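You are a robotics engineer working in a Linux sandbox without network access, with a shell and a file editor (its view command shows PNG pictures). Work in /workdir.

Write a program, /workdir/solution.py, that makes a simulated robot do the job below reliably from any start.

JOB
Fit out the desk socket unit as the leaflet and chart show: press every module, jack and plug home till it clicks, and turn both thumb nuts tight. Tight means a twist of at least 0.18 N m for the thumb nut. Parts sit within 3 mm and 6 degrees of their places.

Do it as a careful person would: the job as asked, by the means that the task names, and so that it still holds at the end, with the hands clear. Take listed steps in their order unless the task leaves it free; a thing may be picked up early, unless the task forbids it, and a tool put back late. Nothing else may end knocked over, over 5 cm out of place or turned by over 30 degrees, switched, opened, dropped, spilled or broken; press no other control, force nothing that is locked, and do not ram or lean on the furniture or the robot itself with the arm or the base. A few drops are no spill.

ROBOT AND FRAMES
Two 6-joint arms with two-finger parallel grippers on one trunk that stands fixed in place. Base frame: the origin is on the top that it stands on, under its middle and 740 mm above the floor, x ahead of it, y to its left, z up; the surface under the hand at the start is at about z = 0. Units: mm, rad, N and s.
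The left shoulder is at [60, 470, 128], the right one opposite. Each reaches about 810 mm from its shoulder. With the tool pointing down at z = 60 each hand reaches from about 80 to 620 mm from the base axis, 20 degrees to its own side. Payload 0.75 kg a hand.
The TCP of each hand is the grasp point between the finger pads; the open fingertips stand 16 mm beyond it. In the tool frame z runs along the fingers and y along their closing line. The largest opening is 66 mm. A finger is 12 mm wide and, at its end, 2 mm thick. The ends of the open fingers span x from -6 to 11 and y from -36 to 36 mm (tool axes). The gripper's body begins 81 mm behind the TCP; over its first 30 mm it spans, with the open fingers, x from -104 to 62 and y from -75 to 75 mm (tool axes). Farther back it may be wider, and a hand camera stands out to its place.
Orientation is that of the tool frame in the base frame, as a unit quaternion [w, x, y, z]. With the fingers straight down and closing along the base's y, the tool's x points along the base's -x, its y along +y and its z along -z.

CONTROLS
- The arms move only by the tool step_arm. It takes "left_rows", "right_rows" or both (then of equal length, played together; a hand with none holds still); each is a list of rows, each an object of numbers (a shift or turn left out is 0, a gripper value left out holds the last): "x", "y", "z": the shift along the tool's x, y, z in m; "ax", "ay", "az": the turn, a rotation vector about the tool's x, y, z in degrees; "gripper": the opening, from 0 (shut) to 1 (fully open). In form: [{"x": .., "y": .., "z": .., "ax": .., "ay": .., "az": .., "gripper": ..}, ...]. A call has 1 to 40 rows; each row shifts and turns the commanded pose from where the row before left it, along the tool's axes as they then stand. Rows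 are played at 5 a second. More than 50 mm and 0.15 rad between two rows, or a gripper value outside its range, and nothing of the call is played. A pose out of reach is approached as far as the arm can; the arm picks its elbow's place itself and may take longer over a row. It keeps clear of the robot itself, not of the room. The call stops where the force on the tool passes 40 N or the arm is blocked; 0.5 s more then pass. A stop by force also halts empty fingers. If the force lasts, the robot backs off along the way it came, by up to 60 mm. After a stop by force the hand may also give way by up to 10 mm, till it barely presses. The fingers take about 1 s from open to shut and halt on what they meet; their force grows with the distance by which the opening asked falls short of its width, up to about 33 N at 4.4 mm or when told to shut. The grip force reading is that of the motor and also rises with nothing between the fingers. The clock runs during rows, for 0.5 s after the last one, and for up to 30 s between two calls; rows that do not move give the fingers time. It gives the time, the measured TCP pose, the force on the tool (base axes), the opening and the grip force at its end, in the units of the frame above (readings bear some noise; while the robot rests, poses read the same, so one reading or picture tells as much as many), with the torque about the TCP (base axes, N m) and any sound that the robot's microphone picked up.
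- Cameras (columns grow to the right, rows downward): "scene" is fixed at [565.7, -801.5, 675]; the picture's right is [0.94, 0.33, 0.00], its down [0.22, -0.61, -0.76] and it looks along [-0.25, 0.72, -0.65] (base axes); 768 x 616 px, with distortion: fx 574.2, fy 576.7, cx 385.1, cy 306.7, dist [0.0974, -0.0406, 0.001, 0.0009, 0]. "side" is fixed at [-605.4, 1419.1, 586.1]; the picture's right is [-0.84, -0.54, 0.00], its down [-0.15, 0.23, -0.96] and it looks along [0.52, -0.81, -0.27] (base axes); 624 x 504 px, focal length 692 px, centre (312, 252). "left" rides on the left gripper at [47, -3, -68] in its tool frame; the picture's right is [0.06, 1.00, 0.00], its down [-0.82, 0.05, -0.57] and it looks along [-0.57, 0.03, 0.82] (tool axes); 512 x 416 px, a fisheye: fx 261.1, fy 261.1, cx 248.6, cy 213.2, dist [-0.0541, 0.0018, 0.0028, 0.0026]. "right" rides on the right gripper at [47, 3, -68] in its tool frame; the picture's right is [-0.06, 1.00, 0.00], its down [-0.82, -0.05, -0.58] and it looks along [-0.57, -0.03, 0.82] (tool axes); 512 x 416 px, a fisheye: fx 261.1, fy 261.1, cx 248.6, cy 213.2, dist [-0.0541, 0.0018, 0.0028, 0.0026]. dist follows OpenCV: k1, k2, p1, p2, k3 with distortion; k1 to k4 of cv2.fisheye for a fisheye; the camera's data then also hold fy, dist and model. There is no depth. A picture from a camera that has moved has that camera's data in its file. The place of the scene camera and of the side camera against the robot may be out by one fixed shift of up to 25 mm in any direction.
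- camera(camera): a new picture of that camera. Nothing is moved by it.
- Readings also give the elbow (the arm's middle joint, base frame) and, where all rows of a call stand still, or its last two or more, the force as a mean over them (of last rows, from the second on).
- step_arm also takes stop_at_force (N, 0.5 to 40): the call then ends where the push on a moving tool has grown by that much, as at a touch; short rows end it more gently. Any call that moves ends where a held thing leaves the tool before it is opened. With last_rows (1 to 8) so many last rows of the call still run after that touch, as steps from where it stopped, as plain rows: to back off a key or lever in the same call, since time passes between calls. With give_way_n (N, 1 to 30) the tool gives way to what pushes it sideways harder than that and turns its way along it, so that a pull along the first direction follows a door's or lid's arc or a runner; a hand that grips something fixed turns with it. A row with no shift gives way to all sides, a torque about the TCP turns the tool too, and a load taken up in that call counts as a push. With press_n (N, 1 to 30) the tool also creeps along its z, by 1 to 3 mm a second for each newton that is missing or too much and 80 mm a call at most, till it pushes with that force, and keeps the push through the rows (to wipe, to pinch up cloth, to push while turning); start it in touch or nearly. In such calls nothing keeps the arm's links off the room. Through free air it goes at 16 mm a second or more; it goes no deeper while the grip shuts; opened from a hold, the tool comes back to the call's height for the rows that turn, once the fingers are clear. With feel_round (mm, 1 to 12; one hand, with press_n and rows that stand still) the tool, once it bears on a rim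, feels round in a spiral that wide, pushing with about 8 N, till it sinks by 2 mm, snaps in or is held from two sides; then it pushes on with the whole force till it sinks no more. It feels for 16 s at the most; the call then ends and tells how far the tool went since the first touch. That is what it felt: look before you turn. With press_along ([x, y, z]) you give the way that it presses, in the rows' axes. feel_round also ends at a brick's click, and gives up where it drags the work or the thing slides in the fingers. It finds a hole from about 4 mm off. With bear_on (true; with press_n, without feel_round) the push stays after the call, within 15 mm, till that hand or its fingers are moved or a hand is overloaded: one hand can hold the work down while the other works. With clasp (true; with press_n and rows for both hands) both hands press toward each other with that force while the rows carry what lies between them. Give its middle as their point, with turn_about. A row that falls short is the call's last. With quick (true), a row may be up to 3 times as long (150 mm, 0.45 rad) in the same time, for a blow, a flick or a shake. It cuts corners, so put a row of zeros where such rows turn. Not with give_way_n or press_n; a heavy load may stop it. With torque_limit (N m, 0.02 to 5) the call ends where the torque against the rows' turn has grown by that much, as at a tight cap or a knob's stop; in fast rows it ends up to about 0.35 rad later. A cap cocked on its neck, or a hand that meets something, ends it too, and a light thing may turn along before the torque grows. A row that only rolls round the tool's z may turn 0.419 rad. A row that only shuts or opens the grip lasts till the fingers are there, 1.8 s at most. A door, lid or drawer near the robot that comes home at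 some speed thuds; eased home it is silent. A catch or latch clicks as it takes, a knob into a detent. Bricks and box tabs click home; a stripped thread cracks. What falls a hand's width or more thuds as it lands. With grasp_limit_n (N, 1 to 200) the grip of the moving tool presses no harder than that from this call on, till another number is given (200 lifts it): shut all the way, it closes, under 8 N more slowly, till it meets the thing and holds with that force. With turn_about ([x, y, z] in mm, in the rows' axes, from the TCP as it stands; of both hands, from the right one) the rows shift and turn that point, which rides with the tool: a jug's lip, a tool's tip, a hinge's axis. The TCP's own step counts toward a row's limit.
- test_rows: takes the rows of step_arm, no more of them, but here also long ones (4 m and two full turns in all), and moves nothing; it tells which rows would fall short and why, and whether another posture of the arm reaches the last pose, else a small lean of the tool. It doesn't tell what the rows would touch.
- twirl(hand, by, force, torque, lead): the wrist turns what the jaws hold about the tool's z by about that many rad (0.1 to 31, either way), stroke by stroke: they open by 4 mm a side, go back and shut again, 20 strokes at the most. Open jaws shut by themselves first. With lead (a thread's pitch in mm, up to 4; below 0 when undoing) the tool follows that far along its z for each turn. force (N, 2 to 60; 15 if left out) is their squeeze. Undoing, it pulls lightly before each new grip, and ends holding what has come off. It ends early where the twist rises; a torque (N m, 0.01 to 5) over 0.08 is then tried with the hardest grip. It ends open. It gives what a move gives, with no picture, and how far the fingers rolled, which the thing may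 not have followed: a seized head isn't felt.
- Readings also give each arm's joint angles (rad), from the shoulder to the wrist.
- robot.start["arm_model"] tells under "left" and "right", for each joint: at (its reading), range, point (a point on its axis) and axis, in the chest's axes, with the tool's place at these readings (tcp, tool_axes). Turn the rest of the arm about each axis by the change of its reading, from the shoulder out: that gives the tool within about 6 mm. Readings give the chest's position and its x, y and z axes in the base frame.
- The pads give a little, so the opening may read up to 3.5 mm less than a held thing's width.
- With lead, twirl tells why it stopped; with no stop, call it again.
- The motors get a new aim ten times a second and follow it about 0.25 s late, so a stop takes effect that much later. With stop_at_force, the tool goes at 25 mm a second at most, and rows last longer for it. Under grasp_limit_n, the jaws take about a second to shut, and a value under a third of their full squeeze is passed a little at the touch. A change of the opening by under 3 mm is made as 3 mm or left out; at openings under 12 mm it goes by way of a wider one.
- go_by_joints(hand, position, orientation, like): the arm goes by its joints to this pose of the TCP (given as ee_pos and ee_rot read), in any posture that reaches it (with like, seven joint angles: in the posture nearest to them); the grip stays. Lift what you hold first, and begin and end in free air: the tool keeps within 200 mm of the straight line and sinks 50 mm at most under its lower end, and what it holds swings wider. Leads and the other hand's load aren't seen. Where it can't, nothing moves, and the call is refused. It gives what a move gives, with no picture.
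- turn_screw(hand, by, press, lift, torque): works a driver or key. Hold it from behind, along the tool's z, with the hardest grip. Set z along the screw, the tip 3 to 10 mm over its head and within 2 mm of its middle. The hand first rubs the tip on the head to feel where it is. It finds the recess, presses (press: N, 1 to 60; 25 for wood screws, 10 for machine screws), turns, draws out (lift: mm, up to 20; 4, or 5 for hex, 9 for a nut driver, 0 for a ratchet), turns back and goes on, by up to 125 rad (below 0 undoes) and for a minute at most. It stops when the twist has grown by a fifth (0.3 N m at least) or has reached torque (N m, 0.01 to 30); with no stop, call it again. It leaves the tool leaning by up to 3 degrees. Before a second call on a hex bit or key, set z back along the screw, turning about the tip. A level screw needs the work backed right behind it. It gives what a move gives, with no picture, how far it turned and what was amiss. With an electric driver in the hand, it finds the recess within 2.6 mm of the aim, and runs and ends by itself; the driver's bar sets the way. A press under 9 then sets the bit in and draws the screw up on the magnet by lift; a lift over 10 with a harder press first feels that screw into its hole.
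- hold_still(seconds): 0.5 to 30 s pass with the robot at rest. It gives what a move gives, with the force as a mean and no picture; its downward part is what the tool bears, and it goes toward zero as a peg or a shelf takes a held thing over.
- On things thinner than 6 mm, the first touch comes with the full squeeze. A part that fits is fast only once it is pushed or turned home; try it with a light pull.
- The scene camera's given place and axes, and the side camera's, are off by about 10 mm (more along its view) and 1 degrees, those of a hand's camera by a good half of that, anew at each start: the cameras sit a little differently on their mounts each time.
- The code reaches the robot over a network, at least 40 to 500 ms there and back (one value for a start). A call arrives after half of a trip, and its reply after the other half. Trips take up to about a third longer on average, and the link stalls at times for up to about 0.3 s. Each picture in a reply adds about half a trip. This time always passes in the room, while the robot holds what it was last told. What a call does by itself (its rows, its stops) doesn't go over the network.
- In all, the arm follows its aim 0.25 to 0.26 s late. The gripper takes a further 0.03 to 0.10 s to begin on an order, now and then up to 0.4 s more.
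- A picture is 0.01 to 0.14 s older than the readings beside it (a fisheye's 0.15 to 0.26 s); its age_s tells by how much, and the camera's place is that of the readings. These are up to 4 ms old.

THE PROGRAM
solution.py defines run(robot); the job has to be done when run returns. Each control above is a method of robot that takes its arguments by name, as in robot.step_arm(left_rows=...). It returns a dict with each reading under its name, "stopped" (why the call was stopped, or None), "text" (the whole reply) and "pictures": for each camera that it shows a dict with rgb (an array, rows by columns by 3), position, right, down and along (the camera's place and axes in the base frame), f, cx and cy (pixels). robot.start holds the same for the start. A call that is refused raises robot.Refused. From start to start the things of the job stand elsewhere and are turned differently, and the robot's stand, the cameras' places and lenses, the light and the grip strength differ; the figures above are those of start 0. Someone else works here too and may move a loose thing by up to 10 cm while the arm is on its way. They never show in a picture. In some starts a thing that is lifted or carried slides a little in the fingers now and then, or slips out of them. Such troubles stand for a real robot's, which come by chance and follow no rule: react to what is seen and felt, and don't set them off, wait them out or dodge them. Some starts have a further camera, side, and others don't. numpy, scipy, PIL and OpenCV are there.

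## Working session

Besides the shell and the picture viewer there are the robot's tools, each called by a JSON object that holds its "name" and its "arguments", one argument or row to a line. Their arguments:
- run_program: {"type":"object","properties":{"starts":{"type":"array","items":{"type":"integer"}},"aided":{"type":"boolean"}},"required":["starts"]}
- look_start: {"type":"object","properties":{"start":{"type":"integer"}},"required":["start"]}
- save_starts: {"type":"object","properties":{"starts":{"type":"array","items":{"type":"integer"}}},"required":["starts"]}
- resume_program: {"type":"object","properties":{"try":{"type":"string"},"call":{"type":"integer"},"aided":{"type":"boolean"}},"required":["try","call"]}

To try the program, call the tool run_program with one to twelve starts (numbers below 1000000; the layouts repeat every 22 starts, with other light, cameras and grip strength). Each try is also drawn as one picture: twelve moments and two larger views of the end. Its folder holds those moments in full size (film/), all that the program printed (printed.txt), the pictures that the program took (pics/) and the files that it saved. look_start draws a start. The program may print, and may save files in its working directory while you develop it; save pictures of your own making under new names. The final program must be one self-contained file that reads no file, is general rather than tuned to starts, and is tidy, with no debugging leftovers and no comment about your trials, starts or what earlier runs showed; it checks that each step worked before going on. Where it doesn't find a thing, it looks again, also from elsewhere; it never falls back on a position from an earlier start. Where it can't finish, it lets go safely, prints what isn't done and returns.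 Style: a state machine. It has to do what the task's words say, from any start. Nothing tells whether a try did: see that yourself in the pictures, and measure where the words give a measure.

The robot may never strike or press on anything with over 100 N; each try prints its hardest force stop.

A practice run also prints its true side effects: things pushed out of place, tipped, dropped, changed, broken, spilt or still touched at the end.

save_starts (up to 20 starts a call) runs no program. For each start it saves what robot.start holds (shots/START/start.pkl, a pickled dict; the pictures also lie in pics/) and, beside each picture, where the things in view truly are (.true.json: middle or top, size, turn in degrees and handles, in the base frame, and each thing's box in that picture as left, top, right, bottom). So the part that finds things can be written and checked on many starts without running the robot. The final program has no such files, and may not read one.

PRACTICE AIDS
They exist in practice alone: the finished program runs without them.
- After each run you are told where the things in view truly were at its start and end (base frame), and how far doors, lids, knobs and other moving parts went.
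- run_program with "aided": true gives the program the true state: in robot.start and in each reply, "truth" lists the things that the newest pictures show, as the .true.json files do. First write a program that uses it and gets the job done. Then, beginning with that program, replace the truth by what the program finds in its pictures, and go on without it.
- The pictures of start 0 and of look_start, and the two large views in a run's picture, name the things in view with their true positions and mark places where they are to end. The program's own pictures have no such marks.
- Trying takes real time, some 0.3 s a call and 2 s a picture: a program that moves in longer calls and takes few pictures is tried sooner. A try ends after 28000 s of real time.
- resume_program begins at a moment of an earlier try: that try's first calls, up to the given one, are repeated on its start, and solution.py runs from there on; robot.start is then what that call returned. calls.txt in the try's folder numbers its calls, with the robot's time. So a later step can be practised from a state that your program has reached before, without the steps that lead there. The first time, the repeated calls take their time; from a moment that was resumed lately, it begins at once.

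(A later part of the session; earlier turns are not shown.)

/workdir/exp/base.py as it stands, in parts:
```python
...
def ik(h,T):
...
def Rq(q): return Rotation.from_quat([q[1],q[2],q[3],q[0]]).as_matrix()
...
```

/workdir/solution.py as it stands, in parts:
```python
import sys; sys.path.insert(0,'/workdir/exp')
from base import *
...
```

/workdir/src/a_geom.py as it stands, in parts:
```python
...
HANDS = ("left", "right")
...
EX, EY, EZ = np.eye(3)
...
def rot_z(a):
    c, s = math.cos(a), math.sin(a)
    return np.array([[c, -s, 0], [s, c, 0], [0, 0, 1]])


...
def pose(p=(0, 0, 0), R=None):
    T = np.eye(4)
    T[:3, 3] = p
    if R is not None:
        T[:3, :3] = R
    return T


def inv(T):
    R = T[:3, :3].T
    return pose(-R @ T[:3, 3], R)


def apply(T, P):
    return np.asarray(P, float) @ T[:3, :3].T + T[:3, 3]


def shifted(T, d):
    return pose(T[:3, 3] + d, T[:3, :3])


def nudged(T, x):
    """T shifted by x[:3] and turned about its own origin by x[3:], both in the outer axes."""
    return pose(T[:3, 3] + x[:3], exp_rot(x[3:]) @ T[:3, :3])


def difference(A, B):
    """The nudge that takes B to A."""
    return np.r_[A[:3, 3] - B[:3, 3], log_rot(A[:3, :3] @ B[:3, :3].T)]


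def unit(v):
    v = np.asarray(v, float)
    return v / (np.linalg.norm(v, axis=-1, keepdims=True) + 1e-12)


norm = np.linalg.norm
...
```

```bash
cd /workdir; python3 - <<'EOF'
import sys; sys.path.insert(0,'exp')
from base import *
np.set_printoptions(suppress=True,linewidth=200,precision=1)
L=pickle.load(open('runs/004_start0/log.pkl','rb'))
n=0
for e in L:
    if e['kind']!='go' or e['h']!='left': continue
    h=e['h']; r=e['res']; q=np.delete(r[h+'_joint angles'],2); qc=ik(h,e['cmd'])
    T=pose(r[h+'_ee_pos'],Rq(r[h+'_ee_rot']))
    print(r['t'],e['cmd'][:3,3],'->',T[:3,3],'dq mrad',(q-qc)*1000,'F',r[h+'_ft_force'])
    n+=1
    if n>56: break
EOF
```

```text
5.4 [315. 105. 150.] -> [312.6 109.  150.9] dq mrad [ 1.  -8.3 10.9 -3.   5.8 -5. ] F [-1.4, 2.9, 0.2]
6.9 [335.  85. 110.] -> [333.1  87.5 109.7] dq mrad [ 2.5 -4.   9.5 -3.   2.9  0.5] F [-2.6, 4.0, -0.6]
9.2 [335.  85. 110.] -> [333.5  86.7 109.3] dq mrad [ 2.5 -4.   7.5 -3.   1.9  0.5] F [-1.7, 1.5, -1.2]
11.5 [335.  85. 110.] -> [333.8  86.5 109.4] dq mrad [ 0.5 -2.   5.5 -3.   1.9  0.5] F [-1.9, 2.8, 0.1]
13.9 [335.  85. 110.] -> [334.   86.3 109.4] dq mrad [ 0.5 -2.   5.5 -3.   1.9  0.5] F [-1.1, 2.1, -0.3]
15.1 [336.  85. 110.] -> [334.2  86.3 109.3] dq mrad [ 2.2 -2.   6.8 -3.  -1.3  0.2] F [-2.8, 4.1, -1.1]
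16.3 [337.  85. 110.] -> [334.3  86.2 109.4] dq mrad [ 3.9 -4.1  9.  -3.  -2.6  1.9] F [-1.3, 3.2, 0.0]
17.6 [338.  85. 110.] -> [335.9  85.8 109.3] dq mrad [ 3.6 -4.1  8.4 -3.  -3.8  2.6] F [-2.8, 3.3, -1.1]
18.9 [339.  85. 110.] -> [337.6  85.3 109.5] dq mrad [ 4.3 -1.2  4.7 -3.  -3.1  2.3] F [-2.9, 4.2, -1.3]
20.1 [341.  85. 110.] -> [339.7  86.1 109.7] dq mrad [ 1.7 -3.3  8.4 -3.  -4.7  0.7] F [-3.5, 3.9, -1.1]
21.3 [339.  85. 110.] -> [339.9  86.  109.8] dq mrad [-1.7  0.8 -0.3 -3.  -2.1 -2.7] F [-1.7, 2.5, -0.6]
22.7 [338.  85. 110.] -> [339.9  85.9 109.9] dq mrad [-3.4  2.9 -3.6 -3.  -0.8 -4.4] F [0.0, 0.9, -0.2]
23.9 [337.  85. 110.] -> [339.   84.9 109.6] dq mrad [-1.1  5.9 -7.  -3.   0.4 -5.1] F [0.2, -1.1, 1.0]
25.4 [336.  85. 110.] -> [338.   85.2 108.8] dq mrad [-0.8  8.  -7.2 -3.   1.7 -2.8] F [1.6, -1.8, 1.1]
26.6 [335.  85. 110.] -> [337.1  84.8 108.7] dq mrad [ -1.5  10.  -10.5  -3.    2.9  -2.5] F [1.1, -1.7, 0.2]
27.8 [334.  85. 110.] -> [336.8  84.7 107.9] dq mrad [ -3.3  12.  -11.8  -3.    4.2  -4.3] F [2.6, -3.1, 1.3]
29.0 [333.  85. 110.] -> [335.6  85.3 106.6] dq mrad [ -3.   13.  -10.   -3.    4.4  -5. ] F [2.6, -3.5, 1.4]
30.3 [332.  85. 110.] -> [334.7  85.3 106.4] dq mrad [ -2.7  15.  -11.3  -3.    3.6  -4.7] F [2.2, -3.3, 1.8]
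31.6 [335.  85. 110.] -> [334.1  85.8 105.2] dq mrad [ 2.5  9.   3.5 -3.  -0.1  0.5] F [-0.6, -0.2, -1.0]
32.9 [335.  86. 110.] -> [334.2  85.8 105.4] dq mrad [ 3.7 11.8 -2.1 -3.   1.7  1.7] F [-0.7, 0.3, 0.3]
34.2 [335.  87. 110.] -> [334.3  85.8 105.6] dq mrad [ 4.9 14.6 -6.6 -3.   3.4  2.9] F [0.0, -0.8, 0.7]
35.5 [335.  88. 110.] -> [334.3  85.9 105.7] dq mrad [  6.2  17.5 -11.2  -3.    5.1   4.2] F [1.8, -2.8, 0.5]
36.8 [335.  89. 110.] -> [335.1  87.1 105. ] dq mrad [  3.4  20.3 -12.7  -3.    6.8   2.4] F [2.0, -3.5, 0.5]
38.0 [335.  91. 110.] -> [334.3  88.5 103.3] dq mrad [  5.9  23.8 -14.6  -3.    8.2   4.9] F [2.9, -4.3, -0.1]
39.2 [335.  89. 110.] -> [334.2  88.6 103.4] dq mrad [ 3.4 18.3 -5.7 -3.   4.8  2.4] F [1.8, -2.9, -0.3]
40.6 [335.  88. 110.] -> [334.3  88.7 103.6] dq mrad [ 2.2 15.5 -1.2 -3.   3.1  1.2] F [1.1, -0.3, -0.1]
41.8 [335.  87. 110.] -> [334.3  88.6 103.8] dq mrad [ 0.9 10.6  3.4 -3.   1.4 -0.1] F [0.6, 1.6, -1.2]
43.0 [335.  86. 110.] -> [334.5  88.7 104.1] dq mrad [-0.3  7.8  7.9 -3.  -0.3 -1.3] F [-0.7, 1.2, -1.6]
44.3 [335.  85. 110.] -> [335.   87.7 105.1] dq mrad [-1.5  5.   9.5 -5.  -2.1 -2.5] F [-1.0, 1.5, -0.9]
45.6 [335.  84. 110.] -> [335.2  87.2 106.1] dq mrad [-2.8  2.2 10.1 -5.  -3.8 -3.8] F [-2.2, 2.1, -1.1]
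46.8 [335.  83. 110.] -> [335.7  86.5 106.9] dq mrad [-4.  -0.7 11.7 -5.  -5.6 -5. ] F [-2.9, 2.8, -1.1]
48.1 [335.  82. 110.] -> [335.9  84.6 109.7] dq mrad [-3.2 -3.5  7.3 -5.  -3.4 -5.2] F [-3.0, 4.4, -1.2]
49.4 [335.  85. 110.] -> [335.9  84.5 109.7] dq mrad [ 0.5  5.  -8.5 -5.   2.9 -1.5] F [1.4, -2.1, 1.4]
50.6 [335.  85. 111.] -> [335.8  84.6 109.5] dq mrad [ 0.5  5.8 -4.4 -5.  -1.  -1.5] F [1.6, -1.6, 0.6]
51.9 [335.  85. 112.] -> [335.5  85.1 109.4] dq mrad [ 0.5  6.5 -2.2 -5.  -1.  -1.5] F [-1.6, 1.2, -0.3]
53.1 [335.  85. 113.] -> [335.3  85.5 109.6] dq mrad [ 0.5  7.3  0.  -5.   0.1 -1.5] F [-1.0, 1.1, -0.8]
54.4 [335.  85. 114.] -> [335.   86.1 109.9] dq mrad [ 0.5  8.   0.2 -5.   0.1 -1.5] F [-1.5, 2.2, -0.7]
55.7 [335.  85. 116.] -> [334.8  86.5 110.2] dq mrad [ 0.5  9.5  4.7 -5.  -1.8 -1.5] F [-1.2, 1.2, -1.7]
56.9 [335.  85. 114.] -> [334.8  86.3 110.7] dq mrad [ 0.5  8.  -2.8 -5.   5.1 -1.5] F [-1.0, 1.0, -1.0]
58.1 [335.  85. 113.] -> [335.5  85.4 111. ] dq mrad [ 0.5  7.3 -5.  -5.   5.1 -1.5] F [1.1, -1.1, 0.9]
59.4 [335.  85. 112.] -> [335.5  85.4 111. ] dq mrad [ 0.5  6.5 -7.2 -5.   6.  -1.5] F [0.9, -1.5, 0.9]
60.6 [335.  85. 111.] -> [335.9  84.9 110.9] dq mrad [ 0.5  5.8 -8.4 -5.   6.  -1.5] F [1.3, -2.6, 0.7]
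61.8 [335.  85. 110.] -> [336.   84.7 110.7] dq mrad [  0.5   5.  -10.5  -5.    6.9  -1.5] F [-0.2, -1.5, 1.1]
63.0 [335.  85. 109.] -> [336.3  84.3 110.3] dq mrad [  0.5   4.2 -10.7  -5.    5.9  -1.5] F [0.7, -1.7, 1.2]
64.2 [335.  85. 108.] -> [335.7  84.5 109.7] dq mrad [  0.5   3.4 -10.8  -5.    7.8  -1.5] F [0.4, -0.8, 0.8]
65.5 [335.  85. 107.] -> [336.1  84.1 109.5] dq mrad [  0.5   2.6 -12.9  -5.    8.7  -1.5] F [0.8, 0.2, 0.8]
66.7 [335.  85. 110.] -> [336.   84.2 109.4] dq mrad [ 0.5  5.  -6.5 -5.  -0.1 -1.5] F [0.7, -0.2, -0.5]
70.9 [313.3  55.1 124.1] -> [315.1  55.7 114.5] dq mrad [-1.5 27.  -9.9 -7.3  6.7  6.2] F [3.3, -4.6, -0.1]
76.4 [308.1 174.7 174.4] -> [309.1 153.5 160.7] dq mrad [   55.4    79.    -43.4   -63.6    -8.3 -5757.7] F [2.4, -4.3, 0.7]
83.3 [256.   94.9 122.8] -> [292.5  56.9 123.8] dq mrad [ -55.2  130.2 -208.6   48.4   17.1  347.1] F [-2.3, 2.6, 0.5]
89.9 [309.6  84.8 219.7] -> [342.2  78.1 218.1] dq mrad [  -51.3    -5.1    23.6    11.6  -146.2 -5859.1] F [-3.5, 3.3, -2.6]
92.0 [322.   86.1 133.5] -> [342.4  78.  218.3] dq mrad [  -77.3    -9.5  -259.9   127.8   191.6 -4891.3] F [-2.1, 1.4, 0.5]
94.2 [287.6 216.3 213.4] -> [342.3  77.8 218.3] dq mrad [  118.5   370.6  -495.1    14.2   -58.6 -3293.1] F [-1.3, 2.2, -1.0]
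99.5 [306.   72.9 159.2] -> [359.5 199.7 125. ] dq mrad [ -453.1  -381.3   728.9   400.9  -594.6 -4038.8] F [2.8, -2.2, -0.5]
104.8 [219.3 201.5 198.7] -> [398.1  94.1 185.8] dq mrad [  -87.1   347.3  -409.4  -139.3  -420.8 -2967.5] F [-3.7, 2.6, -1.8]
110.2 [262.1  24.1 165. ] -> [310.2 235.5 108. ] dq mrad [ -778.9  -275.6   681.2   776.5   -98.  -3967.4] F [3.1, -2.0, -0.2]
113.7 [273.8  36.6 129.1] -> [300.3 211.6  79.9] dq mrad [ -582.1  -482.5   969.8   672.5  -610.5 -3839.5] F [3.0, -1.3, -0.2]
```

```bash
cd /workdir
cat > src/b_vision.py <<'EOF'


# ---------------------------------------------------------------- pictures

class View:
    """One picture with its lens. T is the camera's pose (x right, y down, z along)."""

    def __init__(self, picture):
        self.rgb = np.ascontiguousarray(picture["rgb"])
        self.height, self.width = self.rgb.shape[:2]
        self.focal = np.array([picture["f"], picture.get("fy", picture["f"])], float)
        self.centre = np.array([picture["cx"], picture["cy"]], float)
        self.dist = np.array(picture.get("dist", np.zeros(5)), float)
        self.fisheye = picture.get("model") == "fisheye"
        u, _, vt = np.linalg.svd(np.array([picture["right"], picture["down"], picture["along"]], float).T)
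        self.T = pose(picture["position"], u @ vt)
        self.tone = cv2.GaussianBlur(np.log(self.rgb.astype(np.float32) + 24), (0, 0), 0.6)
        self.free = np.zeros((self.height, self.width), np.uint8)
        self.free[3:-3, 3:-3] = 1
        if self.fisheye:
            y, x = np.ogrid[:self.height, :self.width]
            self.free[np.hypot(x - self.centre[0], y - self.centre[1]) > 262] = 0

    def pixels(self, P):
        """Pixels of points given in the camera's axes."""
        k = self.dist
        if self.fisheye:
            r = np.hypot(P[..., 0], P[..., 1]) + 1e-9
            t = np.arctan2(r, P[..., 2])
            s = np.minimum(t * t, 2.0)
            xy = P[..., :2] * (t * (1 + s * (k[0] + s * (k[1] + s * (k[2] + s * k[3])))) / r)[..., None]
        else:
            xy = P[..., :2] / np.maximum(P[..., 2:], 1.0)
            x, y = xy[..., 0], xy[..., 1]
            s = np.minimum(x * x + y * y, 1.2)
            gain = 1 + s * (k[0] + s * (k[1] + s * k[4]))
            xy = np.stack([x * gain + 2 * k[2] * x * y + k[3] * (s + 2 * x * x),
                           y * gain + 2 * k[3] * x * y + k[2] * (s + 2 * y * y)], -1)
        return xy * self.focal + self.centre

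    def project(self, P):
        return self.pixels((np.asarray(P, float) - self.T[:3, 3]) @ self.T[:3, :3])

    def rays(self, uv):
        """Unit rays through pixels, in the outer axes."""
        uv = np.asarray(uv, float).reshape(-1, 1, 2)
        K = np.array([[self.focal[0], 0, self.centre[0]], [0, self.focal[1], self.centre[1]], [0, 0, 1]])
        undo = cv2.fisheye.undistortPoints if self.fisheye else cv2.undistortPoints
        xy = undo(uv, K, self.dist).reshape(-1, 2)
        return unit(np.c_[xy, np.ones(len(xy))]) @ self.T[:3, :3].T

    def on_plane(self, uv, z):
        d = self.rays(uv)
        return self.T[:3, 3] + d * ((z - self.T[2, 3]) / np.minimum(d[:, 2], -1e-3))[:, None]

    def is_free(self, uv):
        u = np.clip(uv[..., 0] + 0.5, 0, self.width - 1).astype(int)
        v = np.clip(uv[..., 1] + 0.5, 0, self.height - 1).astype(int)
        return self.free[v, u] > 0


def sample(image, uv):
    """Bilinear values of an image at pixels of any array shape."""
    flat = np.asarray(uv, np.float32).reshape(-1, 2)
    n = len(flat)
    padded = np.zeros((-(-max(n, 1) // 256) * 256, 2), np.float32)
    padded[:n] = flat
    out = cv2.remap(image, padded.reshape(-1, 256, 2), None, cv2.INTER_LINEAR, borderMode=cv2.BORDER_REPLICATE)
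    return out.reshape(len(padded), -1)[:n].reshape(uv.shape[:-1] + image.shape[2:])


# ---------------------------------------------------------------- shapes

class Shape:
    """A rigid thing: points on its edges for finding it, and boxes that fill it."""

    def __init__(self, pitch):
        self.pitch = pitch
        self.rows = []
        self.boxes = []

    def edge(self, a, b, n1, n2=None, weight=1.0, smooth=False):
        a, b = np.array(a, float), np.array(b, float)
        n = max(1, round(norm(b - a) / self.pitch))
        for i in range(n):
            self.rows.append(np.r_[a + (b - a) * (i + 0.5) / n, unit(b - a), n1, n1 if n2 is None else n2, weight, smooth])

    def solid(self, lo, hi):
        self.boxes.append(np.array([lo, hi], float))

    def box(self, lo, hi, skip=(), solid=True, weight=1.0):
        """A box with its twelve edges; skip names those left out by their two faces, as "-z" or "+x-z"."""
        corners = np.array([lo, hi], float)
        for axis in range(3):
            i, j = [k for k in range(3) if k != axis]
            for si in (0, 1):
                for sj in (0, 1):
                    names = ["-+"[si] + "xyz"[i], "-+"[sj] + "xyz"[j]]
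                    if names[0] in skip or names[1] in skip or names[0] + names[1] in skip:
                        continue
                    ends = corners.copy()
                    ends[:, i], ends[:, j] = corners[si, i], corners[sj, j]
                    self.edge(*ends, np.eye(3)[i] * (2 * si - 1), np.eye(3)[j] * (2 * sj - 1), weight)
        if solid:
            self.solid(lo, hi)

    def outline(self, points, normal, weight=1.0):
        for a, b in zip(points, np.roll(points, -1, axis=0)):
            self.edge(a, b, normal, weight=weight)

    def rectangle(self, x, y, z, sx, sy, weight=1.0, up=1):
        self.outline([(x + i * sx / 2, y + j * sy / 2, z) for i, j in ((-1, -1), (1, -1), (1, 1), (-1, 1))], EZ * up, weight)

    def circle(self, x, y, z, diameter, weight=1.0, up=1, rim=False):
        n = max(12, round(math.pi * diameter / self.pitch))
        for a in (np.arange(n) + 0.5) * 2 * math.pi / n:
            out = np.array([math.cos(a), math.sin(a), 0])
            self.rows.append(np.r_[np.array([x, y, z]) + out * diameter / 2, np.cross(EZ, out), EZ * up, out if rim else EZ * up, weight, 0])

    def cylinder(self, x, y, z0, z1, diameter, rims=(1, -1), weight=1.0):
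        for up in rims:
            self.circle(x, y, z1 if up > 0 else z0, diameter, weight, up, rim=True)
        step = 2 * math.pi / (32 if diameter > 10 else 12)
        for a in np.arange(0, 2 * math.pi - 1e-6, step):
            p = np.array([x, y, 0]) + rot_z(a)[:, 0] * diameter / 2
            self.edge(p + EZ * z0, p + EZ * z1, rot_z(a - step / 2)[:, 0], rot_z(a + step / 2)[:, 0], weight, smooth=True)
        for a in (0.35, 0.785, 1.22) if diameter > 10 else (0.785,):
            u, v = math.cos(a) * diameter / 2, math.sin(a) * diameter / 2
            self.solid((x - u, y - v, z0), (x + u, y + v, z1))

    def done(self):
        rows = np.array(self.rows)
        self.points, self.tangents, self.n1, self.n2 = (rows[:, i:i + 3].copy() for i in (0, 3, 6, 9))
        self.weights, self.smooth = rows[:, 12].copy(), rows[:, 13] > 0
        self.boxes = np.array(self.boxes)
        self.lo, self.hi = self.boxes[:, 0].min(0), self.boxes[:, 1].max(0)
        del self.rows
        return self

    def facing(self, eye):
        """Which edge points are turned to an eye given in the shape's axes."""
        d = unit(eye - self.points)
        c1, c2 = (d * self.n1).sum(1), (d * self.n2).sum(1)
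        return np.where(self.smooth, (c1 > 0) != (c2 > 0), np.maximum(c1, c2) > 0.08)


def shaded(eye, points, boxes, shrink=0.15):
    """Which points have one of the boxes between them and the eye (all in the same axes)."""
    if not len(points):
        return np.zeros(0, bool)
    d = (points - eye).astype(np.float32)
    d[np.abs(d) < 1e-6] = 1e-6
    near, far = np.zeros((len(points), len(boxes)), np.float32), np.ones((len(points), len(boxes)), np.float32)
    lo, hi = (boxes[:, 0] + shrink - eye).astype(np.float32), (boxes[:, 1] - shrink - eye).astype(np.float32)
    for k in range(3):
        t0, t1 = lo[:, k] / d[:, k:k + 1], hi[:, k] / d[:, k:k + 1]
        near, far = np.maximum(near, np.minimum(t0, t1)), np.minimum(far, np.maximum(t0, t1))
    return (near < far).any(1)


def hidden(view, points, others):
    """Which points lie behind one of the other things, given as (shape, pose)."""
    out = np.zeros(len(points), bool)
    for shape, T in others:
        back = inv(T)
        eye, local = apply(back, view.T[:3, 3]), apply(back, points)
        maybe = np.flatnonzero(shaded(eye, local, np.array([[shape.lo - 1, shape.hi + 1]])))
        out[maybe] |= shaded(eye, local[maybe], shape.boxes)
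    return out


def seen_points(view, shape, T, others=(), most=400):
    """Indices of the edge points of a shape at T that the view shows."""
    eye = apply(inv(T), view.T[:3, 3])
    index = np.flatnonzero(shape.facing(eye))
    index = index[view.is_free(view.project(apply(T, shape.points[index])))]
    if len(index) > most * 1.5:
        index = index[np.linspace(0, len(index) - 1, int(most * 1.5)).astype(int)]
    index = index[~shaded(eye, shape.points[index], shape.boxes)]
    return index[~hidden(view, apply(T, shape.points[index]), others)]


# ---------------------------------------------------------------- fitting a shape to the edges of pictures

class Edges:
    """The steps of brightness that a view has across the edges of a shape at one pose."""

    def __init__(self, view, shape, T, index, reach):
        self.view = view
        local = shape.points[index]
        P = apply(T, local)
        uv = view.project(P)
        along = view.project(P + shape.tangents[index] @ T[:3, :3].T * 0.2) - uv
        length = norm(along, axis=1)
        along /= length[:, None] + 1e-9
        self.local, self.uv, self.across = local, uv, along[:, ::-1] * (1, -1)
        self.weight = shape.weights[index] * np.minimum(length * 5 * shape.pitch / 2, 1.0)
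        self.index = index
        half = int(math.ceil(reach / 0.75)) + 2
        steps = np.arange(-half, half + 1) * 0.75
        grid = uv[:, None] + self.across[:, None] * steps[:, None]
        profile = sum(sample(view.tone, grid + along[:, None] * s) for s in (-1.2, 0, 1.2)) / 3
        slope = norm(profile[:, 2:] - profile[:, :-2], axis=2) * (view.is_free(grid[:, 1:-1]))
        a, b, c = slope[:, :-2], slope[:, 1:-1], slope[:, 2:]
        peak = np.where((b > a) & (b >= c) & (a > 0) & (c > 0), b, 0)
        offset = steps[2:-2] + 0.75 * np.clip(0.5 * (a - c) / np.minimum(a - 2 * b + c, -1e-6), -0.5, 0.5)
        best = np.argsort(-peak, axis=1)[:, :4]
        self.offset = np.take_along_axis(offset, best, 1)
        strength = np.take_along_axis(peak, best, 1) ** 2
        self.strength = strength / (strength + FAINT ** 2)

    def misfit(self, T, spread):
        """For each point: the way to the likeliest step (pixels), how sure that is, and the pixels' gradient."""
        P = apply(T, self.local)
        uv = self.view.project(P)
        gap = self.offset - ((uv - self.uv) * self.across).sum(1)[:, None]
        trust = self.strength / (1 + (gap / spread) ** 2) ** 2
        pick = trust.argmax(1)[:, None]
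        gradient = ((self.view.project(P + np.eye(3)[:, None] * 0.1) - uv) * self.across).sum(2).T * 10
        return np.take_along_axis(gap, pick, 1)[:, 0], np.take_along_axis(trust, pick, 1)[:, 0], gradient, P


FAINT = 0.07


class Fit:
    """A fitted pose with its score (0 to 1), the weight of edge seen and the information in the pictures."""

    def __init__(self, T, score=0.0, seen=0.0, information=None):
        self.T, self.score, self.seen, self.information = T, score, seen, information


def fit_shape(views, shape, T, firmness, others=(), reaches=(6, 3, 2), anchor=None, most=400):
    """Move a shape from T until its edges lie on those of the views.

    firmness is the information (6 x 6, for a nudge of the pose) that ties it to anchor."""
    anchor = T if anchor is None else anchor
    fit = Fit(T)
    for reach in reaches:
        sets = [Edges(v, shape, T, seen_points(v, shape, T, others, most), reach) for v in views]
        sets = [e for e in sets if len(e.local) > 5]
        if not sets:
            return Fit(T)
        for spread in (reach * 0.7, reach * 0.5, max(reach * 0.35, 0.8)):
            H, g, hit, total = np.zeros((6, 6)), np.zeros(6), 0.0, 0.0
            for edges in sets:
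                gap, trust, gradient, P = edges.misfit(T, spread)
                J = np.c_[gradient, np.cross(P - T[:3, 3], gradient)]
                w = trust * edges.weight / max(spread, 1.0) ** 2
                H += J.T @ (J * w[:, None])
                g += J.T @ (gap * w)
                hit, total = hit + (trust * edges.weight).sum(), total + edges.weight.sum()
            T = nudged(T, np.linalg.solve(H + firmness, g + firmness @ difference(anchor, T)))
        fit = Fit(T, hit / max(total, 1e-6), total, H)
    return fit


def firm(shift, turn, R=None):
    """Information for standard deviations in mm and degrees along the axes R."""
    sd = np.r_[np.broadcast_to(shift, 3), np.radians(np.broadcast_to(turn, 3))]
    both = np.kron(np.eye(2), np.eye(3) if R is None else R)
    return both @ np.diag(1 / sd ** 2) @ both.T
EOF
cat > exp/vz.py <<'EOF'
import sys; sys.path.insert(0,'/workdir/exp')
from base import *
exec(open('/workdir/src/b_vision.py').read())
np.set_printoptions(suppress=True,linewidth=200,precision=2)
def loadpics(path):
    out=[]
    for e in pickle.load(open(path,'rb')):
        if e['kind']=='pic':
            p=dict(e['pic']); p['rgb']=cv2.imdecode(p['rgb'],1); v=View(p); v.e=e; v.h=e['h']; v.T0=v.T.copy(); v.tag=e.get('tag')
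            if v.h in HANDS:
                r=e['res']; v.q=np.delete(r[v.h+'_joint angles'],2); v.tcp=pose(r[v.h+'_ee_pos'],Rq(r[v.h+'_ee_rot'])); v.w=r[v.h+'_width']
            out.append(v)
    return out
def overlay(v,items,s=2,box=None,gamma=1.0,rot=False):
    im=v.rgb[:,:,::-1]
    if gamma!=1: im=(255*(im/255.)**gamma).astype(np.uint8)
    x0,y0=0,0
    if box is not None:
        x0,y0,x1,y1=[int(b) for b in box]; im=cv2.copyMakeBorder(im,300,300,300,300,0)[y0+300:y1+300,x0+300:x1+300]
    im=cv2.resize(im,None,fx=s,fy=s,interpolation=cv2.INTER_CUBIC)
    for k,(sh,T) in enumerate(items):
        idx=seen_points(v,sh,T,[it for j,it in enumerate(items) if j!=k],most=5000)
        for u in (v.project(apply(T,sh.points[idx]))-(x0,y0)+0.5)*s-0.5:
            cv2.circle(im,(int(u[0]*16),int(u[1]*16)),12 if s<4 else 16,[(0,255,0),(255,0,255),(0,255,255),(255,255,0)][k%4],-1,cv2.LINE_AA,4)
    return cv2.rotate(im,cv2.ROTATE_180) if rot else im
def rectify(v,z,xr,yr,s=2):
    X,Y=np.meshgrid(np.arange(xr[1],xr[0],-1/s),np.arange(yr[1],yr[0],-1/s),indexing='ij')
    return sample(v.rgb,v.project(np.stack([X,Y,X*0+z],-1)))[:,:,::-1].copy()
def mont(ims,n,out):
    H=max(i.shape[0] for i in ims); W=max(i.shape[1] for i in ims)
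    ims=[cv2.copyMakeBorder(i,0,H-i.shape[0],0,W-i.shape[1],0) for i in ims]
    while len(ims)%n: ims.append(np.zeros_like(ims[0]))
    cv2.imwrite(out,np.vstack([np.hstack(ims[i:i+n]) for i in range(0,len(ims),n)]))
EOF
python3 - <<'EOF'
import sys; sys.path.insert(0,'/workdir/exp')
from vz import *
V=loadpics('runs/004_start10/log.pkl')
ims=[]
for i,v in enumerate(V):
    im=cv2.resize(v.rgb[:,:,::-1],None,fx=.36,fy=.36,interpolation=cv2.INTER_AREA); cv2.putText(im,str(i),(2,14),0,.5,(0,255,255)); ims.append(im)
mont(ims,9,'v/a.png')
EOF
```

```text
(no output)
```

View /workdir/v/a.png

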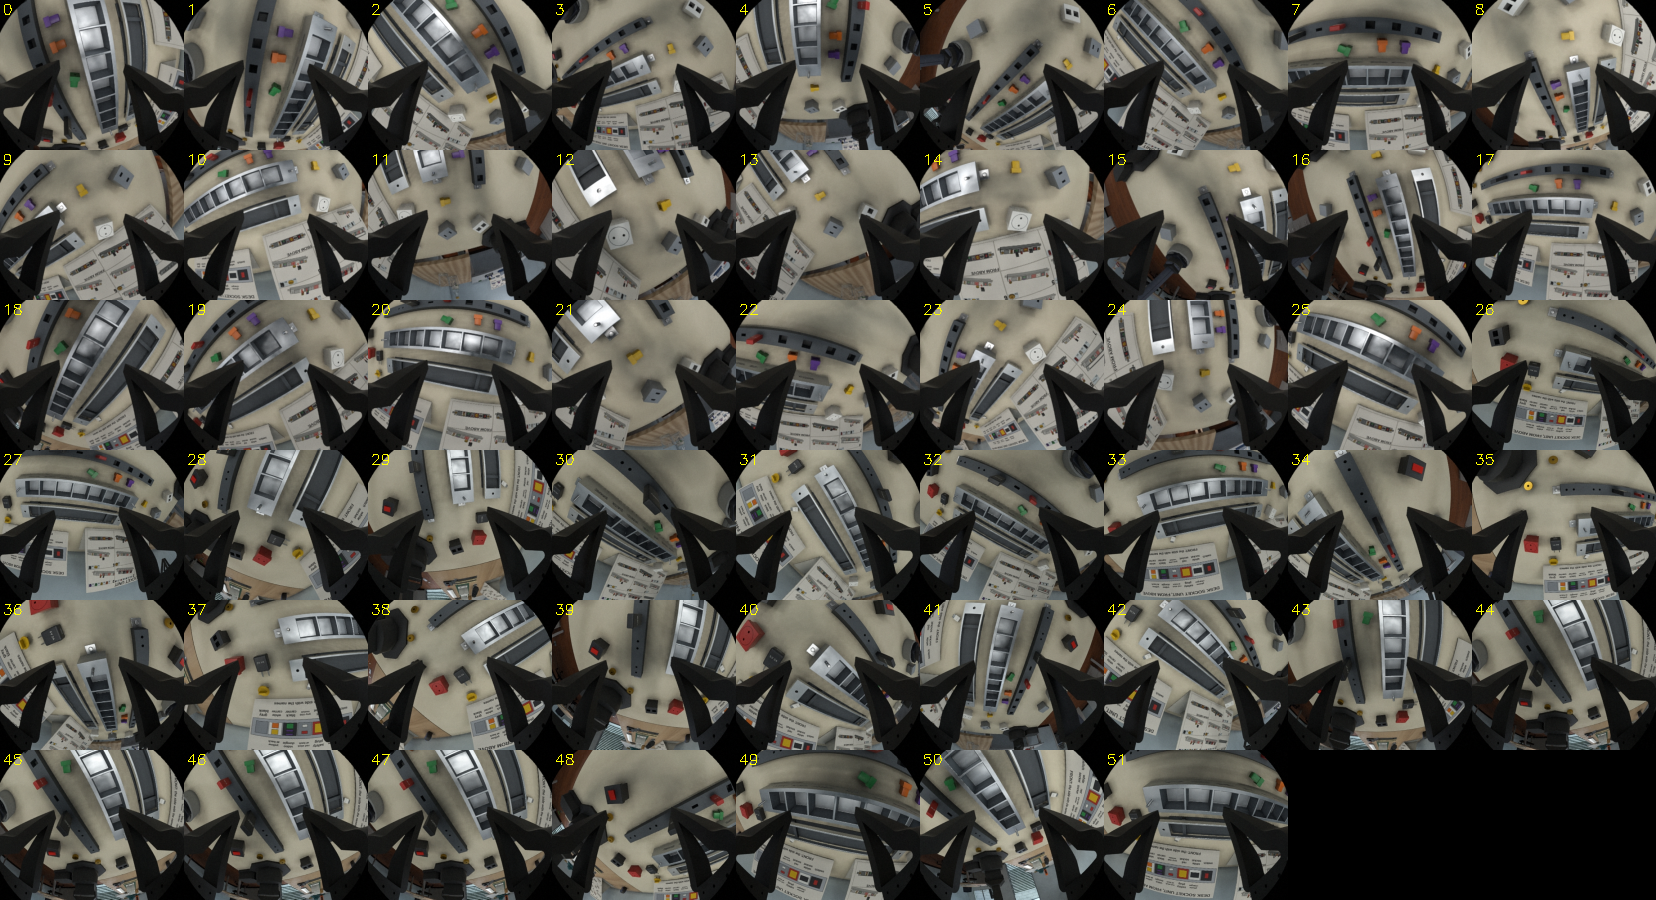

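```bash
cd /workdir; python3 - <<'EOF'
import sys; sys.path.insert(0,'/workdir/exp')
from vz import *
V=loadpics('runs/004_start10/log.pkl')
ims=[]
for i in (20,33,16):
    v=V[i]; im=rectify(v,36,(150,440),(-330,200),1.6)
    for y in range(-300,200,50): cv2.putText(im,str(y),(int((200-y)*1.6),12),0,.4,(0,255,255)); cv2.line(im,(int((200-y)*1.6),0),(int((200-y)*1.6),20),(0,255,255))
    for x in range(150,440,50): cv2.putText(im,str(x),(2,int((440-x)*1.6)),0,.4,(0,255,255)); cv2.line(im,(0,int((440-x)*1.6)),(30,int((440-x)*1.6)),(0,255,255))
    ims.append(im); print(v.T[:3,3])
ims.append(cv2.resize(np.median([v.rgb for v in V[:26]],0).astype(np.uint8)[:,:,::-1]*2,None,fx=1.1,fy=1.1))
mont(ims,2,'v/a.png')
EOF
```

```text
[290.2  29.  251.9]
[ 236.1 -152.6  255.8]
[335.9  93.7 285.9]
```

View /workdir/v/a.png

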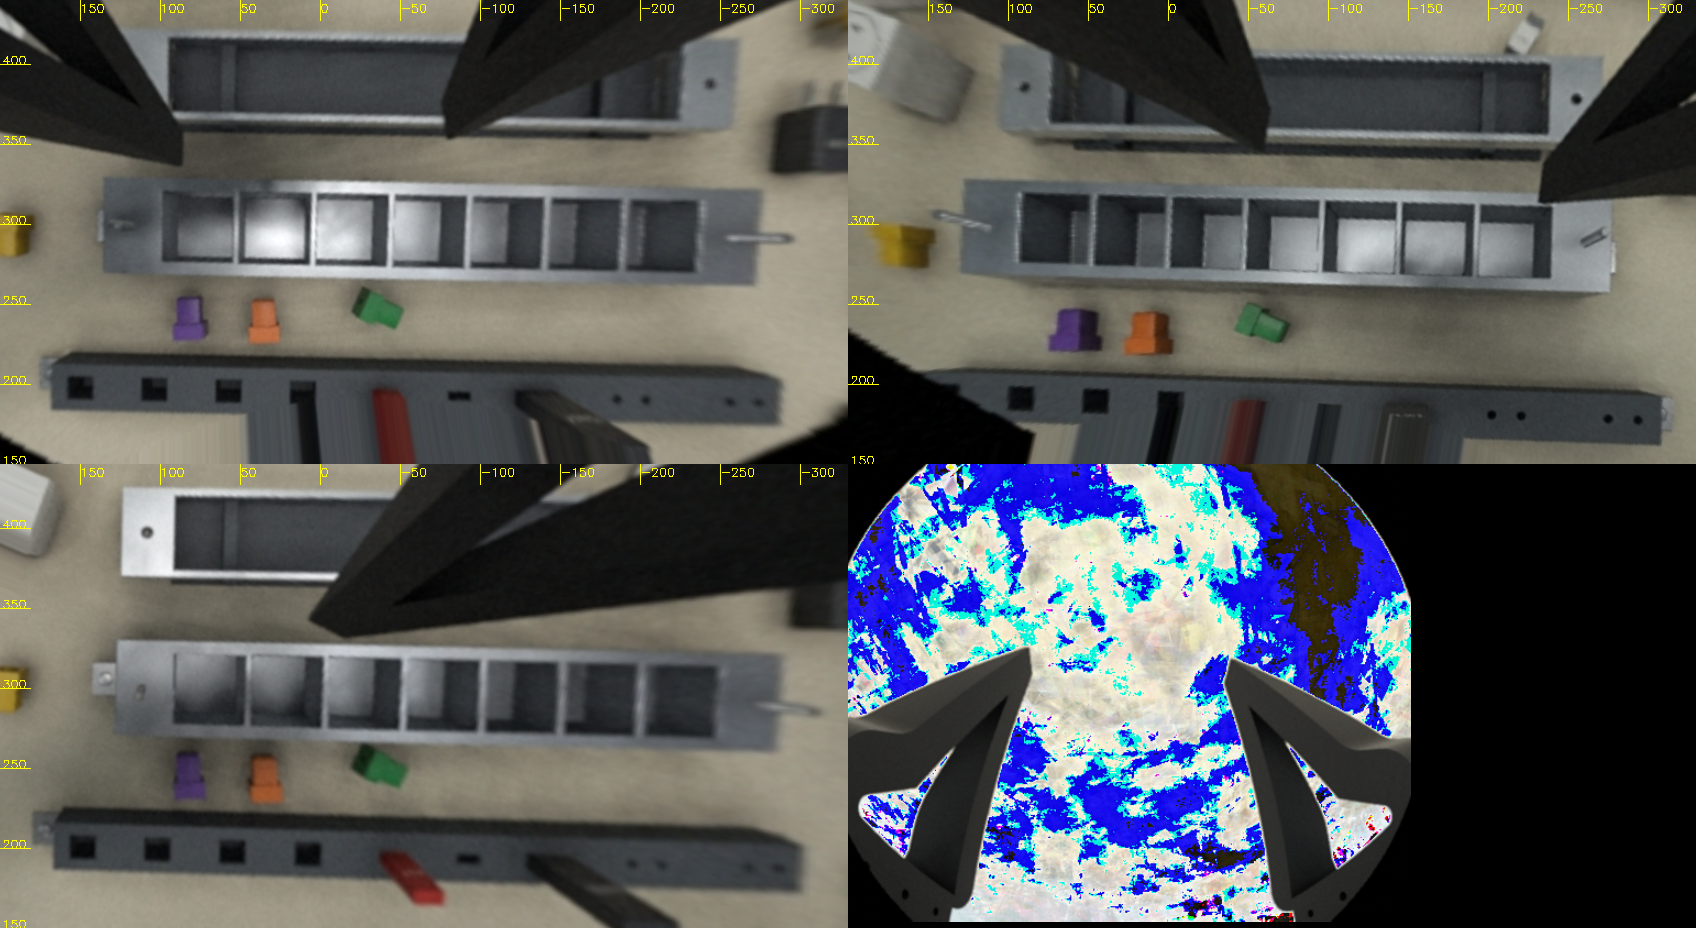

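```bash
cd /workdir; cat >> src/b_vision.py <<'EOF'


# ---------------------------------------------------------------- searching for a shape

def edge_maps(view):
    """For eight directions, how much each pixel's neighbourhood has an edge that runs that way."""
    if not hasattr(view, "maps"):
        gx, gy = (cv2.Sobel(view.tone, cv2.CV_32F, i, 1 - i, scale=0.19) for i in (1, 0))
        xx, yy, xy = (gx * gx).sum(2), (gy * gy).sum(2), (gx * gy).sum(2)
        power = xx + yy
        level = power / (power + (1.3 * FAINT) ** 2) * view.free
        c, s = (xx - yy) / (power + 1e-9), 2 * xy / (power + 1e-9)
        maps = [cv2.GaussianBlur(level * (np.maximum(c * math.cos(a) + s * math.sin(a), 0) ** 2 - 0.15), (0, 0), 1.2)
                for a in np.arange(8) * math.pi / 4]
        view.maps = np.pad(np.clip(np.array(maps) * 127, -127, 127).astype(np.int8), ((0, 0), (PAD, PAD), (PAD, PAD)))
    return view.maps


PAD = 40


def scan(view, shape, T, index, radius, stride=2):
    """Slide a shape's outline over the picture: the best score and the pose, shifted level, that goes with it."""
    maps = edge_maps(view)
    P = apply(T, shape.points[index])
    uv = view.project(P)
    along = view.project(P + shape.tangents[index] @ T[:3, :3].T * 0.2) - uv
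    weight = shape.weights[index] * np.minimum(norm(along, axis=1) * 2.5 * shape.pitch, 1.0)
    way = np.round(np.arctan2(-along[:, 0], along[:, 1]) / (math.pi / 8)).astype(int) % 8
    u = np.clip(uv[:, 0] + 0.5, 0, view.width - 1).astype(int) + PAD
    v = np.clip(uv[:, 1] + 0.5, 0, view.height - 1).astype(int) + PAD
    steps = np.arange(-(radius // stride), radius // stride + 1) * stride
    du, dv = (a.ravel() for a in np.meshgrid(steps, steps))
    rows, columns = maps.shape[1:]
    values = maps.ravel()[((way * rows + v) * columns + u)[:, None] + (dv * columns + du)]
    scores = weight.astype(np.float32) @ values / (127 * weight.sum() + 1e-6)
    best = scores.argmax()
    middle = P[norm(uv - np.median(uv, 0), axis=1).argmin()]
    moved = view.on_plane(view.project(middle) + (du[best], dv[best]), middle[2])[0]
    return float(scores[best]), shifted(T, moved - middle)
EOF
cat > exp/fix.py <<'EOF'
from vz import *
P0=dict(hl=203,hw=29,hz=36,bx=45,by=45,fz=4,sy=186,sz=62,sd=5,rx=-110,rw=16,rz=28,ry0=-240,ry1=240,jy=70,jsx=16,jsy=17,uy=-30,usx=5,usy=13,p1=-137,p2=-212,pd=5,
 fx=100,fl=203,fw=29,fix=48,fiy=336,fhy=186,fhd=7,ftop=22)
def unit_shape(p,frame=True,pitch=3):
    s=Shape(pitch); g=type('g',(),p)
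    s.box((-g.hw,-g.hl,0),(g.hw,g.hl,g.hz),skip=('-z',),solid=False)
    for k in range(7): s.rectangle(0,48*(k-3),g.hz,g.bx,g.by)
    for sg in(-1,1):
        s.solid((min(sg*g.hw,sg*g.bx/2),-g.hl,0),(max(sg*g.hw,sg*g.bx/2),g.hl,g.hz))
        s.solid((-g.hw,min(sg*g.hl,sg*(144+g.by/2)),0),(g.hw,max(sg*g.hl,sg*(144+g.by/2)),g.hz))
        s.cylinder(0,sg*g.sy,g.hz,g.sz,g.sd,rims=(1,))
    for k in range(6): s.solid((-g.hw,48*(k-3)+g.by/2,0),(g.hw,48*(k-2)-g.by/2,g.hz))
    s.box((g.rx-g.rw,g.ry0,0),(g.rx+g.rw,g.ry1,g.rz))
    for k in range(4): s.rectangle(g.rx,g.jy+50*k,g.rz,g.jsx,g.jsy)
    s.rectangle(g.rx,g.uy,g.rz,g.usx,g.usy)
    for y in (g.p1,g.p2):
        for d in(-9.5,9.5): s.circle(g.rx,y+d,g.rz,g.pd)
    if frame:
        s.box((g.fx-g.fw,-g.fl,12),(g.fx+g.fw,g.fl,g.ftop),solid=False,skip=('-z',))
        s.rectangle(g.fx,0,g.ftop,g.fix,g.fiy)
        for sg in(-1,1): s.circle(g.fx,sg*g.fhy,g.ftop,g.fhd)
        s.solid((g.fx-g.fw,-g.fl,12),(g.fx+g.fw,g.fl,g.ftop))
    s.np=len(s.rows)
    return s.done()
def mask_fingers(V):
    for h in HANDS:
        W=[v for v in V if v.h==h]
        m=np.percentile([v.rgb.mean(2) for v in W],85,axis=0)
        dark=cv2.dilate((m<0.42*np.median(m[50:150,200:300])).astype(np.uint8),np.ones((7,7),np.uint8))
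        for v in W: v.free[dark>0]=0
def locate(v,sh,U,rng=30):
    idx=seen_points(v,sh,U,most=300)
    if len(idx)<30: return Fit(U)
    c=apply(U,sh.points[idx]).mean(0); res=[]
    for a in (-4,-2,0,2,4):
        for dx in np.arange(-rng,rng+1,15):
            for dy in np.arange(-rng,rng+1,15):
                T=pose(c+(dx,dy,0),rot_z(rad(a)))@pose(-c)@U
                res.append(scan(v,sh,T,idx,10))
    res.sort(key=lambda r:-r[0]); best=None
    for sc,T in res[:5]:
        f=fit_shape([v],sh,T,firm(30,6),reaches=(10,7,5,3,2))
        if best is None or f.score>best.score: best=f
    return best
if __name__=='__main__':
    out={}
    for run,U in (('004_start10',pose((295,-65,0))),('004_start0',pose((345,-15,0)))):
        V=loadpics(f'runs/{run}/log.pkl'); mask_fingers(V); sh=unit_shape(P0); t=time.time()
        for i,v in enumerate(V):
            f=locate(v,sh,U); v.T=U@inv(f.T)@v.T0; v.f=f; del v.maps
            d=difference(v.T,v.T0); print(i,'%.2f %d'%(f.score,f.seen),d[:3].round(0),np.degrees(d[3:]).round(1),end=' | ' if i%3<2 else '\n')
        print(time.time()-t)
        out[run]=[(v.T,v.f.score,v.f.seen) for v in V]
        if run=='004_start10': mont([overlay(V[i],[(sh,U)],1.5) for i in (20,33,16,0)],2,'v/a.png')
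    pickle.dump(out,open('exp/fix0.pkl','wb'))
EOF
python3 exp/fix.py
```

```text
0 0.40 548 [ 4. 11. -0.] [0.5 2.2 2.2] | 1 0.42 528 [3. 4. 0.] [0.8 1.9 2. ] | 2 0.44 598 [ 8.  1. -2.] [0.6 1.3 2.1]
3 0.54 517 [3. 3. 1.] [0.1 2.1 1.5] | 4 0.49 598 [9. 2. 1.] [0.7 1.4 1.4] | 5 0.47 463 [ 3.  3. -2.] [0.5 1.9 1.4]
6 0.51 587 [ 9.  3. -2.] [0.4 1.  1.9] | 7 0.46 594 [ 6.  1. -1.] [0.5 1.2 1.9] | 8 0.38 404 [-7. 11.  7.] [ 1.5 -0.6  1.9]
9 0.48 520 [ -0. -10.   9.] [2.  0.5 1.8] | 10 0.54 583 [ 3.  2. -0.] [0.3 1.3 1.5] | 11 0.48 427 [10.  6.  0.] [-0.   1.9  2.1]
12 0.61 398 [ 9.  2. -1.] [0.2 2.8 1.6] | 13 0.51 550 [ 8.  5. -2.] [-0.5  1.8  1.5] | 14 0.51 429 [ 3.  3. -3.] [-0.4  1.2  1.9]
15 0.44 478 [-8.  6.  3.] [-0.3 -0.4  1.9] | 16 0.50 533 [9. 5. 1.] [1.3 3.  1.1] | 17 0.52 549 [6. 0. 1.] [0.6 2.  1.7]
18 0.49 582 [4. 6. 3.] [0.5 2.6 1.6] | 19 0.51 565 [4. 2. 2.] [0.4 2.3 1.7] | 20 0.43 573 [ 5. -0.  2.] [0.6 2.  1.3]
21 0.51 296 [8. 5. 0.] [-0.4  2.   1.7] | 22 0.38 589 [11.  6.  6.] [-0.7  2.7  1.6] | 23 0.45 464 [2. 4. 0.] [-0.1  2.4  2. ]
24 0.56 586 [12.  4. -1.] [0.2 2.8 1.5] | 25 0.48 589 [ 5.  0. -0.] [0.4 1.5 1.6] | 26 0.51 511 [ 0.  1. -5.] [ 1. -1.  2.]
27 0.62 580 [-1.  3. -3.] [ 0.7 -1.2  2. ] | 28 0.46 595 [ 1. -4.  0.] [ 0.8 -0.7  1.7] | 29 0.51 590 [-2. -3. -0.] [ 0.6 -1.   2. ]
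30 0.42 548 [-2.  3. -4.] [ 0.6 -1.1  2.2] | 31 0.53 552 [-2.  4. -2.] [0.4 0.  1.9] | 32 0.52 577 [-1.  3. -4.] [ 0.8 -0.4  2. ]
33 0.56 579 [-1.  2. -2.] [ 0.8 -1.4  1.8] | 34 0.47 483 [-1.  3. -2.] [ 1.  -0.5  1.6] | 35 0.52 480 [ 1.  1. -6.] [ 1.1 -1.1  1.8]
36 0.48 425 [-2.  2. -1.] [ 0.2 -0.3  2. ] | 37 0.62 572 [-2.  3. -4.] [ 0.5 -1.2  1.5] | 38 0.56 580 [-1.  4. -2.] [-0.1 -1.2  1.4]
39 0.51 597 [-1. -1. -3.] [ 0.8 -1.   1.5] | 40 0.49 510 [ 0.  2. -1.] [ 0.8 -0.1  1.7] | 41 0.47 535 [-1.  4.  0.] [0.3 0.5 1.8]
42 0.50 547 [-1.  3. -1.] [ 0.8 -0.7  1.8] | 43 0.47 593 [ 1. -1.  2.] [ 1.  -0.4  1.9] | 44 0.49 595 [-1.  2.  1.] [ 0.6 -0.1  2.1]
45 0.49 595 [-0.  5.  1.] [ 0.5 -0.1  2. ] | 46 0.49 595 [-0.  5.  1.] [ 0.6 -0.1  1.9] | 47 0.50 596 [-0.  1.  1.] [ 0.6 -0.2  1.9]
48 0.42 583 [ 2.  0. -9.] [ 1.2 -1.   1.2] | 49 0.50 597 [-1.  2. -4.] [ 0.8 -0.6  2. ] | 50 0.41 579 [1. 1. 2.] [0.4 0.9 2.3]
51 0.51 587 [-0.  2. -3.] [ 0.5 -0.7  2.2] | 12.649701595306396
0 0.45 555 [2. 0. 3.] [ 2.8 -2.  -1.2] | 1 0.48 592 [ 2.  1. -0.] [ 2.5 -1.4 -1.4] | 2 0.48 569 [ 2. -1. -2.] [ 2.9 -2.6 -1.2]
3 0.50 573 [ 4. -0. -2.] [ 2.9 -0.7 -0.8] | 4 0.50 574 [ 4.  0. -2.] [ 2.8 -0.7 -0.8] | 5 0.50 575 [ 4.  0. -2.] [ 2.8 -0.7 -0.8]
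6 0.27 394 [-8. 44. -1.] [ 0.3 -1.9  0.3] | 7 0.49 555 [ 2.  5. -3.] [ 2.9 -0.5 -1.2] | 8 0.36 334 [-6. 61. -1.] [ 0.2 -1.5 -0.4]
9 0.28 386 [13. 50. -5.] [-1.   1.7 -5.2] | 10 0.35 500 [-0. 36. 19.] [ 2.7 -3.8 -2.2] | 11 0.35 524 [5. 4. 5.] [ 3.2 -0.8 -2.1]
12 0.58 533 [ 2.  1. -7.] [ 2.2 -3.1 -1.5] | 13 0.54 557 [ 3.  3. -3.] [ 2.9 -1.6 -1.6] | 14 0.48 594 [ 2. -1. -4.] [ 2.9 -2.1 -1. ]
15 0.24 500 [-3. 21. -2.] [ 1.1 -2.  -1. ] | 16 0.44 548 [3. 1. 1.] [ 2.9 -1.3 -1.7] | 17 0.42 573 [-3.  7.  1.] [ 0.5 -1.8 -0.4]
18 0.62 567 [-1.  2.  1.] [ 1.6 -2.6 -1.1] | 19 0.41 498 [ 5.  9. -6.] [ 0.5 -0.5 -1.7] | 20 0.73 325 [ 7. 14.  6.] [ 2.  -0.7 -2. ]
21 0.49 557 [ 1.  0. -1.] [ 2.7 -2.6 -1.8] | 22 0.46 518 [12.  6. -1.] [ 1.2 -0.3 -2. ] | 23 0.36 556 [ 3.  6. -3.] [ 2.1 -1.5 -2.7]
24 0.23 326 [ 8. 82.  8.] [-0.1  2.8 -4.9] | 25 0.31 547 [  0. -13.   5.] [ 2.2 -1.6 -1.2] | 26 0.47 516 [1. 1. 5.] [ 0.7 -0.7  4.1]
27 0.41 463 [1. 5. 1.] [1.6 0.1 4.4] | 28 0.53 587 [1. 1. 1.] [0.9 0.2 4.4] | 29 0.58 512 [ 1. -2.  1.] [ 0.8 -0.9  4.2]
30 0.67 578 [-2. -1.  1.] [ 0.4 -1.5  4.2] | 31 0.47 595 [-3. -2.  4.] [ 1.4 -0.2  3.7] | 32 0.56 590 [-8. -3.  4.] [ 1.1 -0.3  4.4]
33 0.47 547 [-0.  1.  0.] [ 0.4 -1.2  4.2] | 34 0.60 555 [-1.  4.  1.] [0.4 0.1 4.4] | 35 0.54 571 [-1.  2. -0.] [0.6 0.3 4.5]
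36 0.56 580 [-2. -2.  2.] [ 0.8 -1.2  4.1] | 37 0.35 490 [6. 6. 6.] [1.  0.1 3.6] | 38 0.56 487 [-1. -4. -5.] [ 1.8 -1.8  4.2]
39 0.51 420 [1. 2. 3.] [ 0.6 -1.   4.1] | 40 0.62 575 [-1. -1.  1.] [ 1.3 -0.2  3.9] | 41 0.56 577 [-2. -1.  3.] [ 1.3 -0.4  3.8]
42 0.57 596 [-5. -4.  4.] [2.8 0.1 3.8] | 43 0.54 492 [ 5. -1.  2.] [ 1.8 -0.9  3.7] | 44 0.49 542 [4. 7. 3.] [1.4 0.2 4.4]
45 0.56 547 [2. 0. 3.] [ 1.2 -1.5  4. ] | 46 0.46 593 [-5. -4.  5.] [2.3 0.5 4.3] | 47 0.48 595 [-6. -1.  6.] [2.1 0.8 4.2]
48 0.50 595 [-5.  2.  6.] [1.9 1.  4.2] | 49 0.50 595 [-4.  3.  6.] [1.9 1.1 4.2] | 50 0.50 595 [-5.  2.  6.] [2.  1.  4.2]
51 0.40 578 [-1. -1. -3.] [1.9 0.7 3.4] | 10.332637548446655
```

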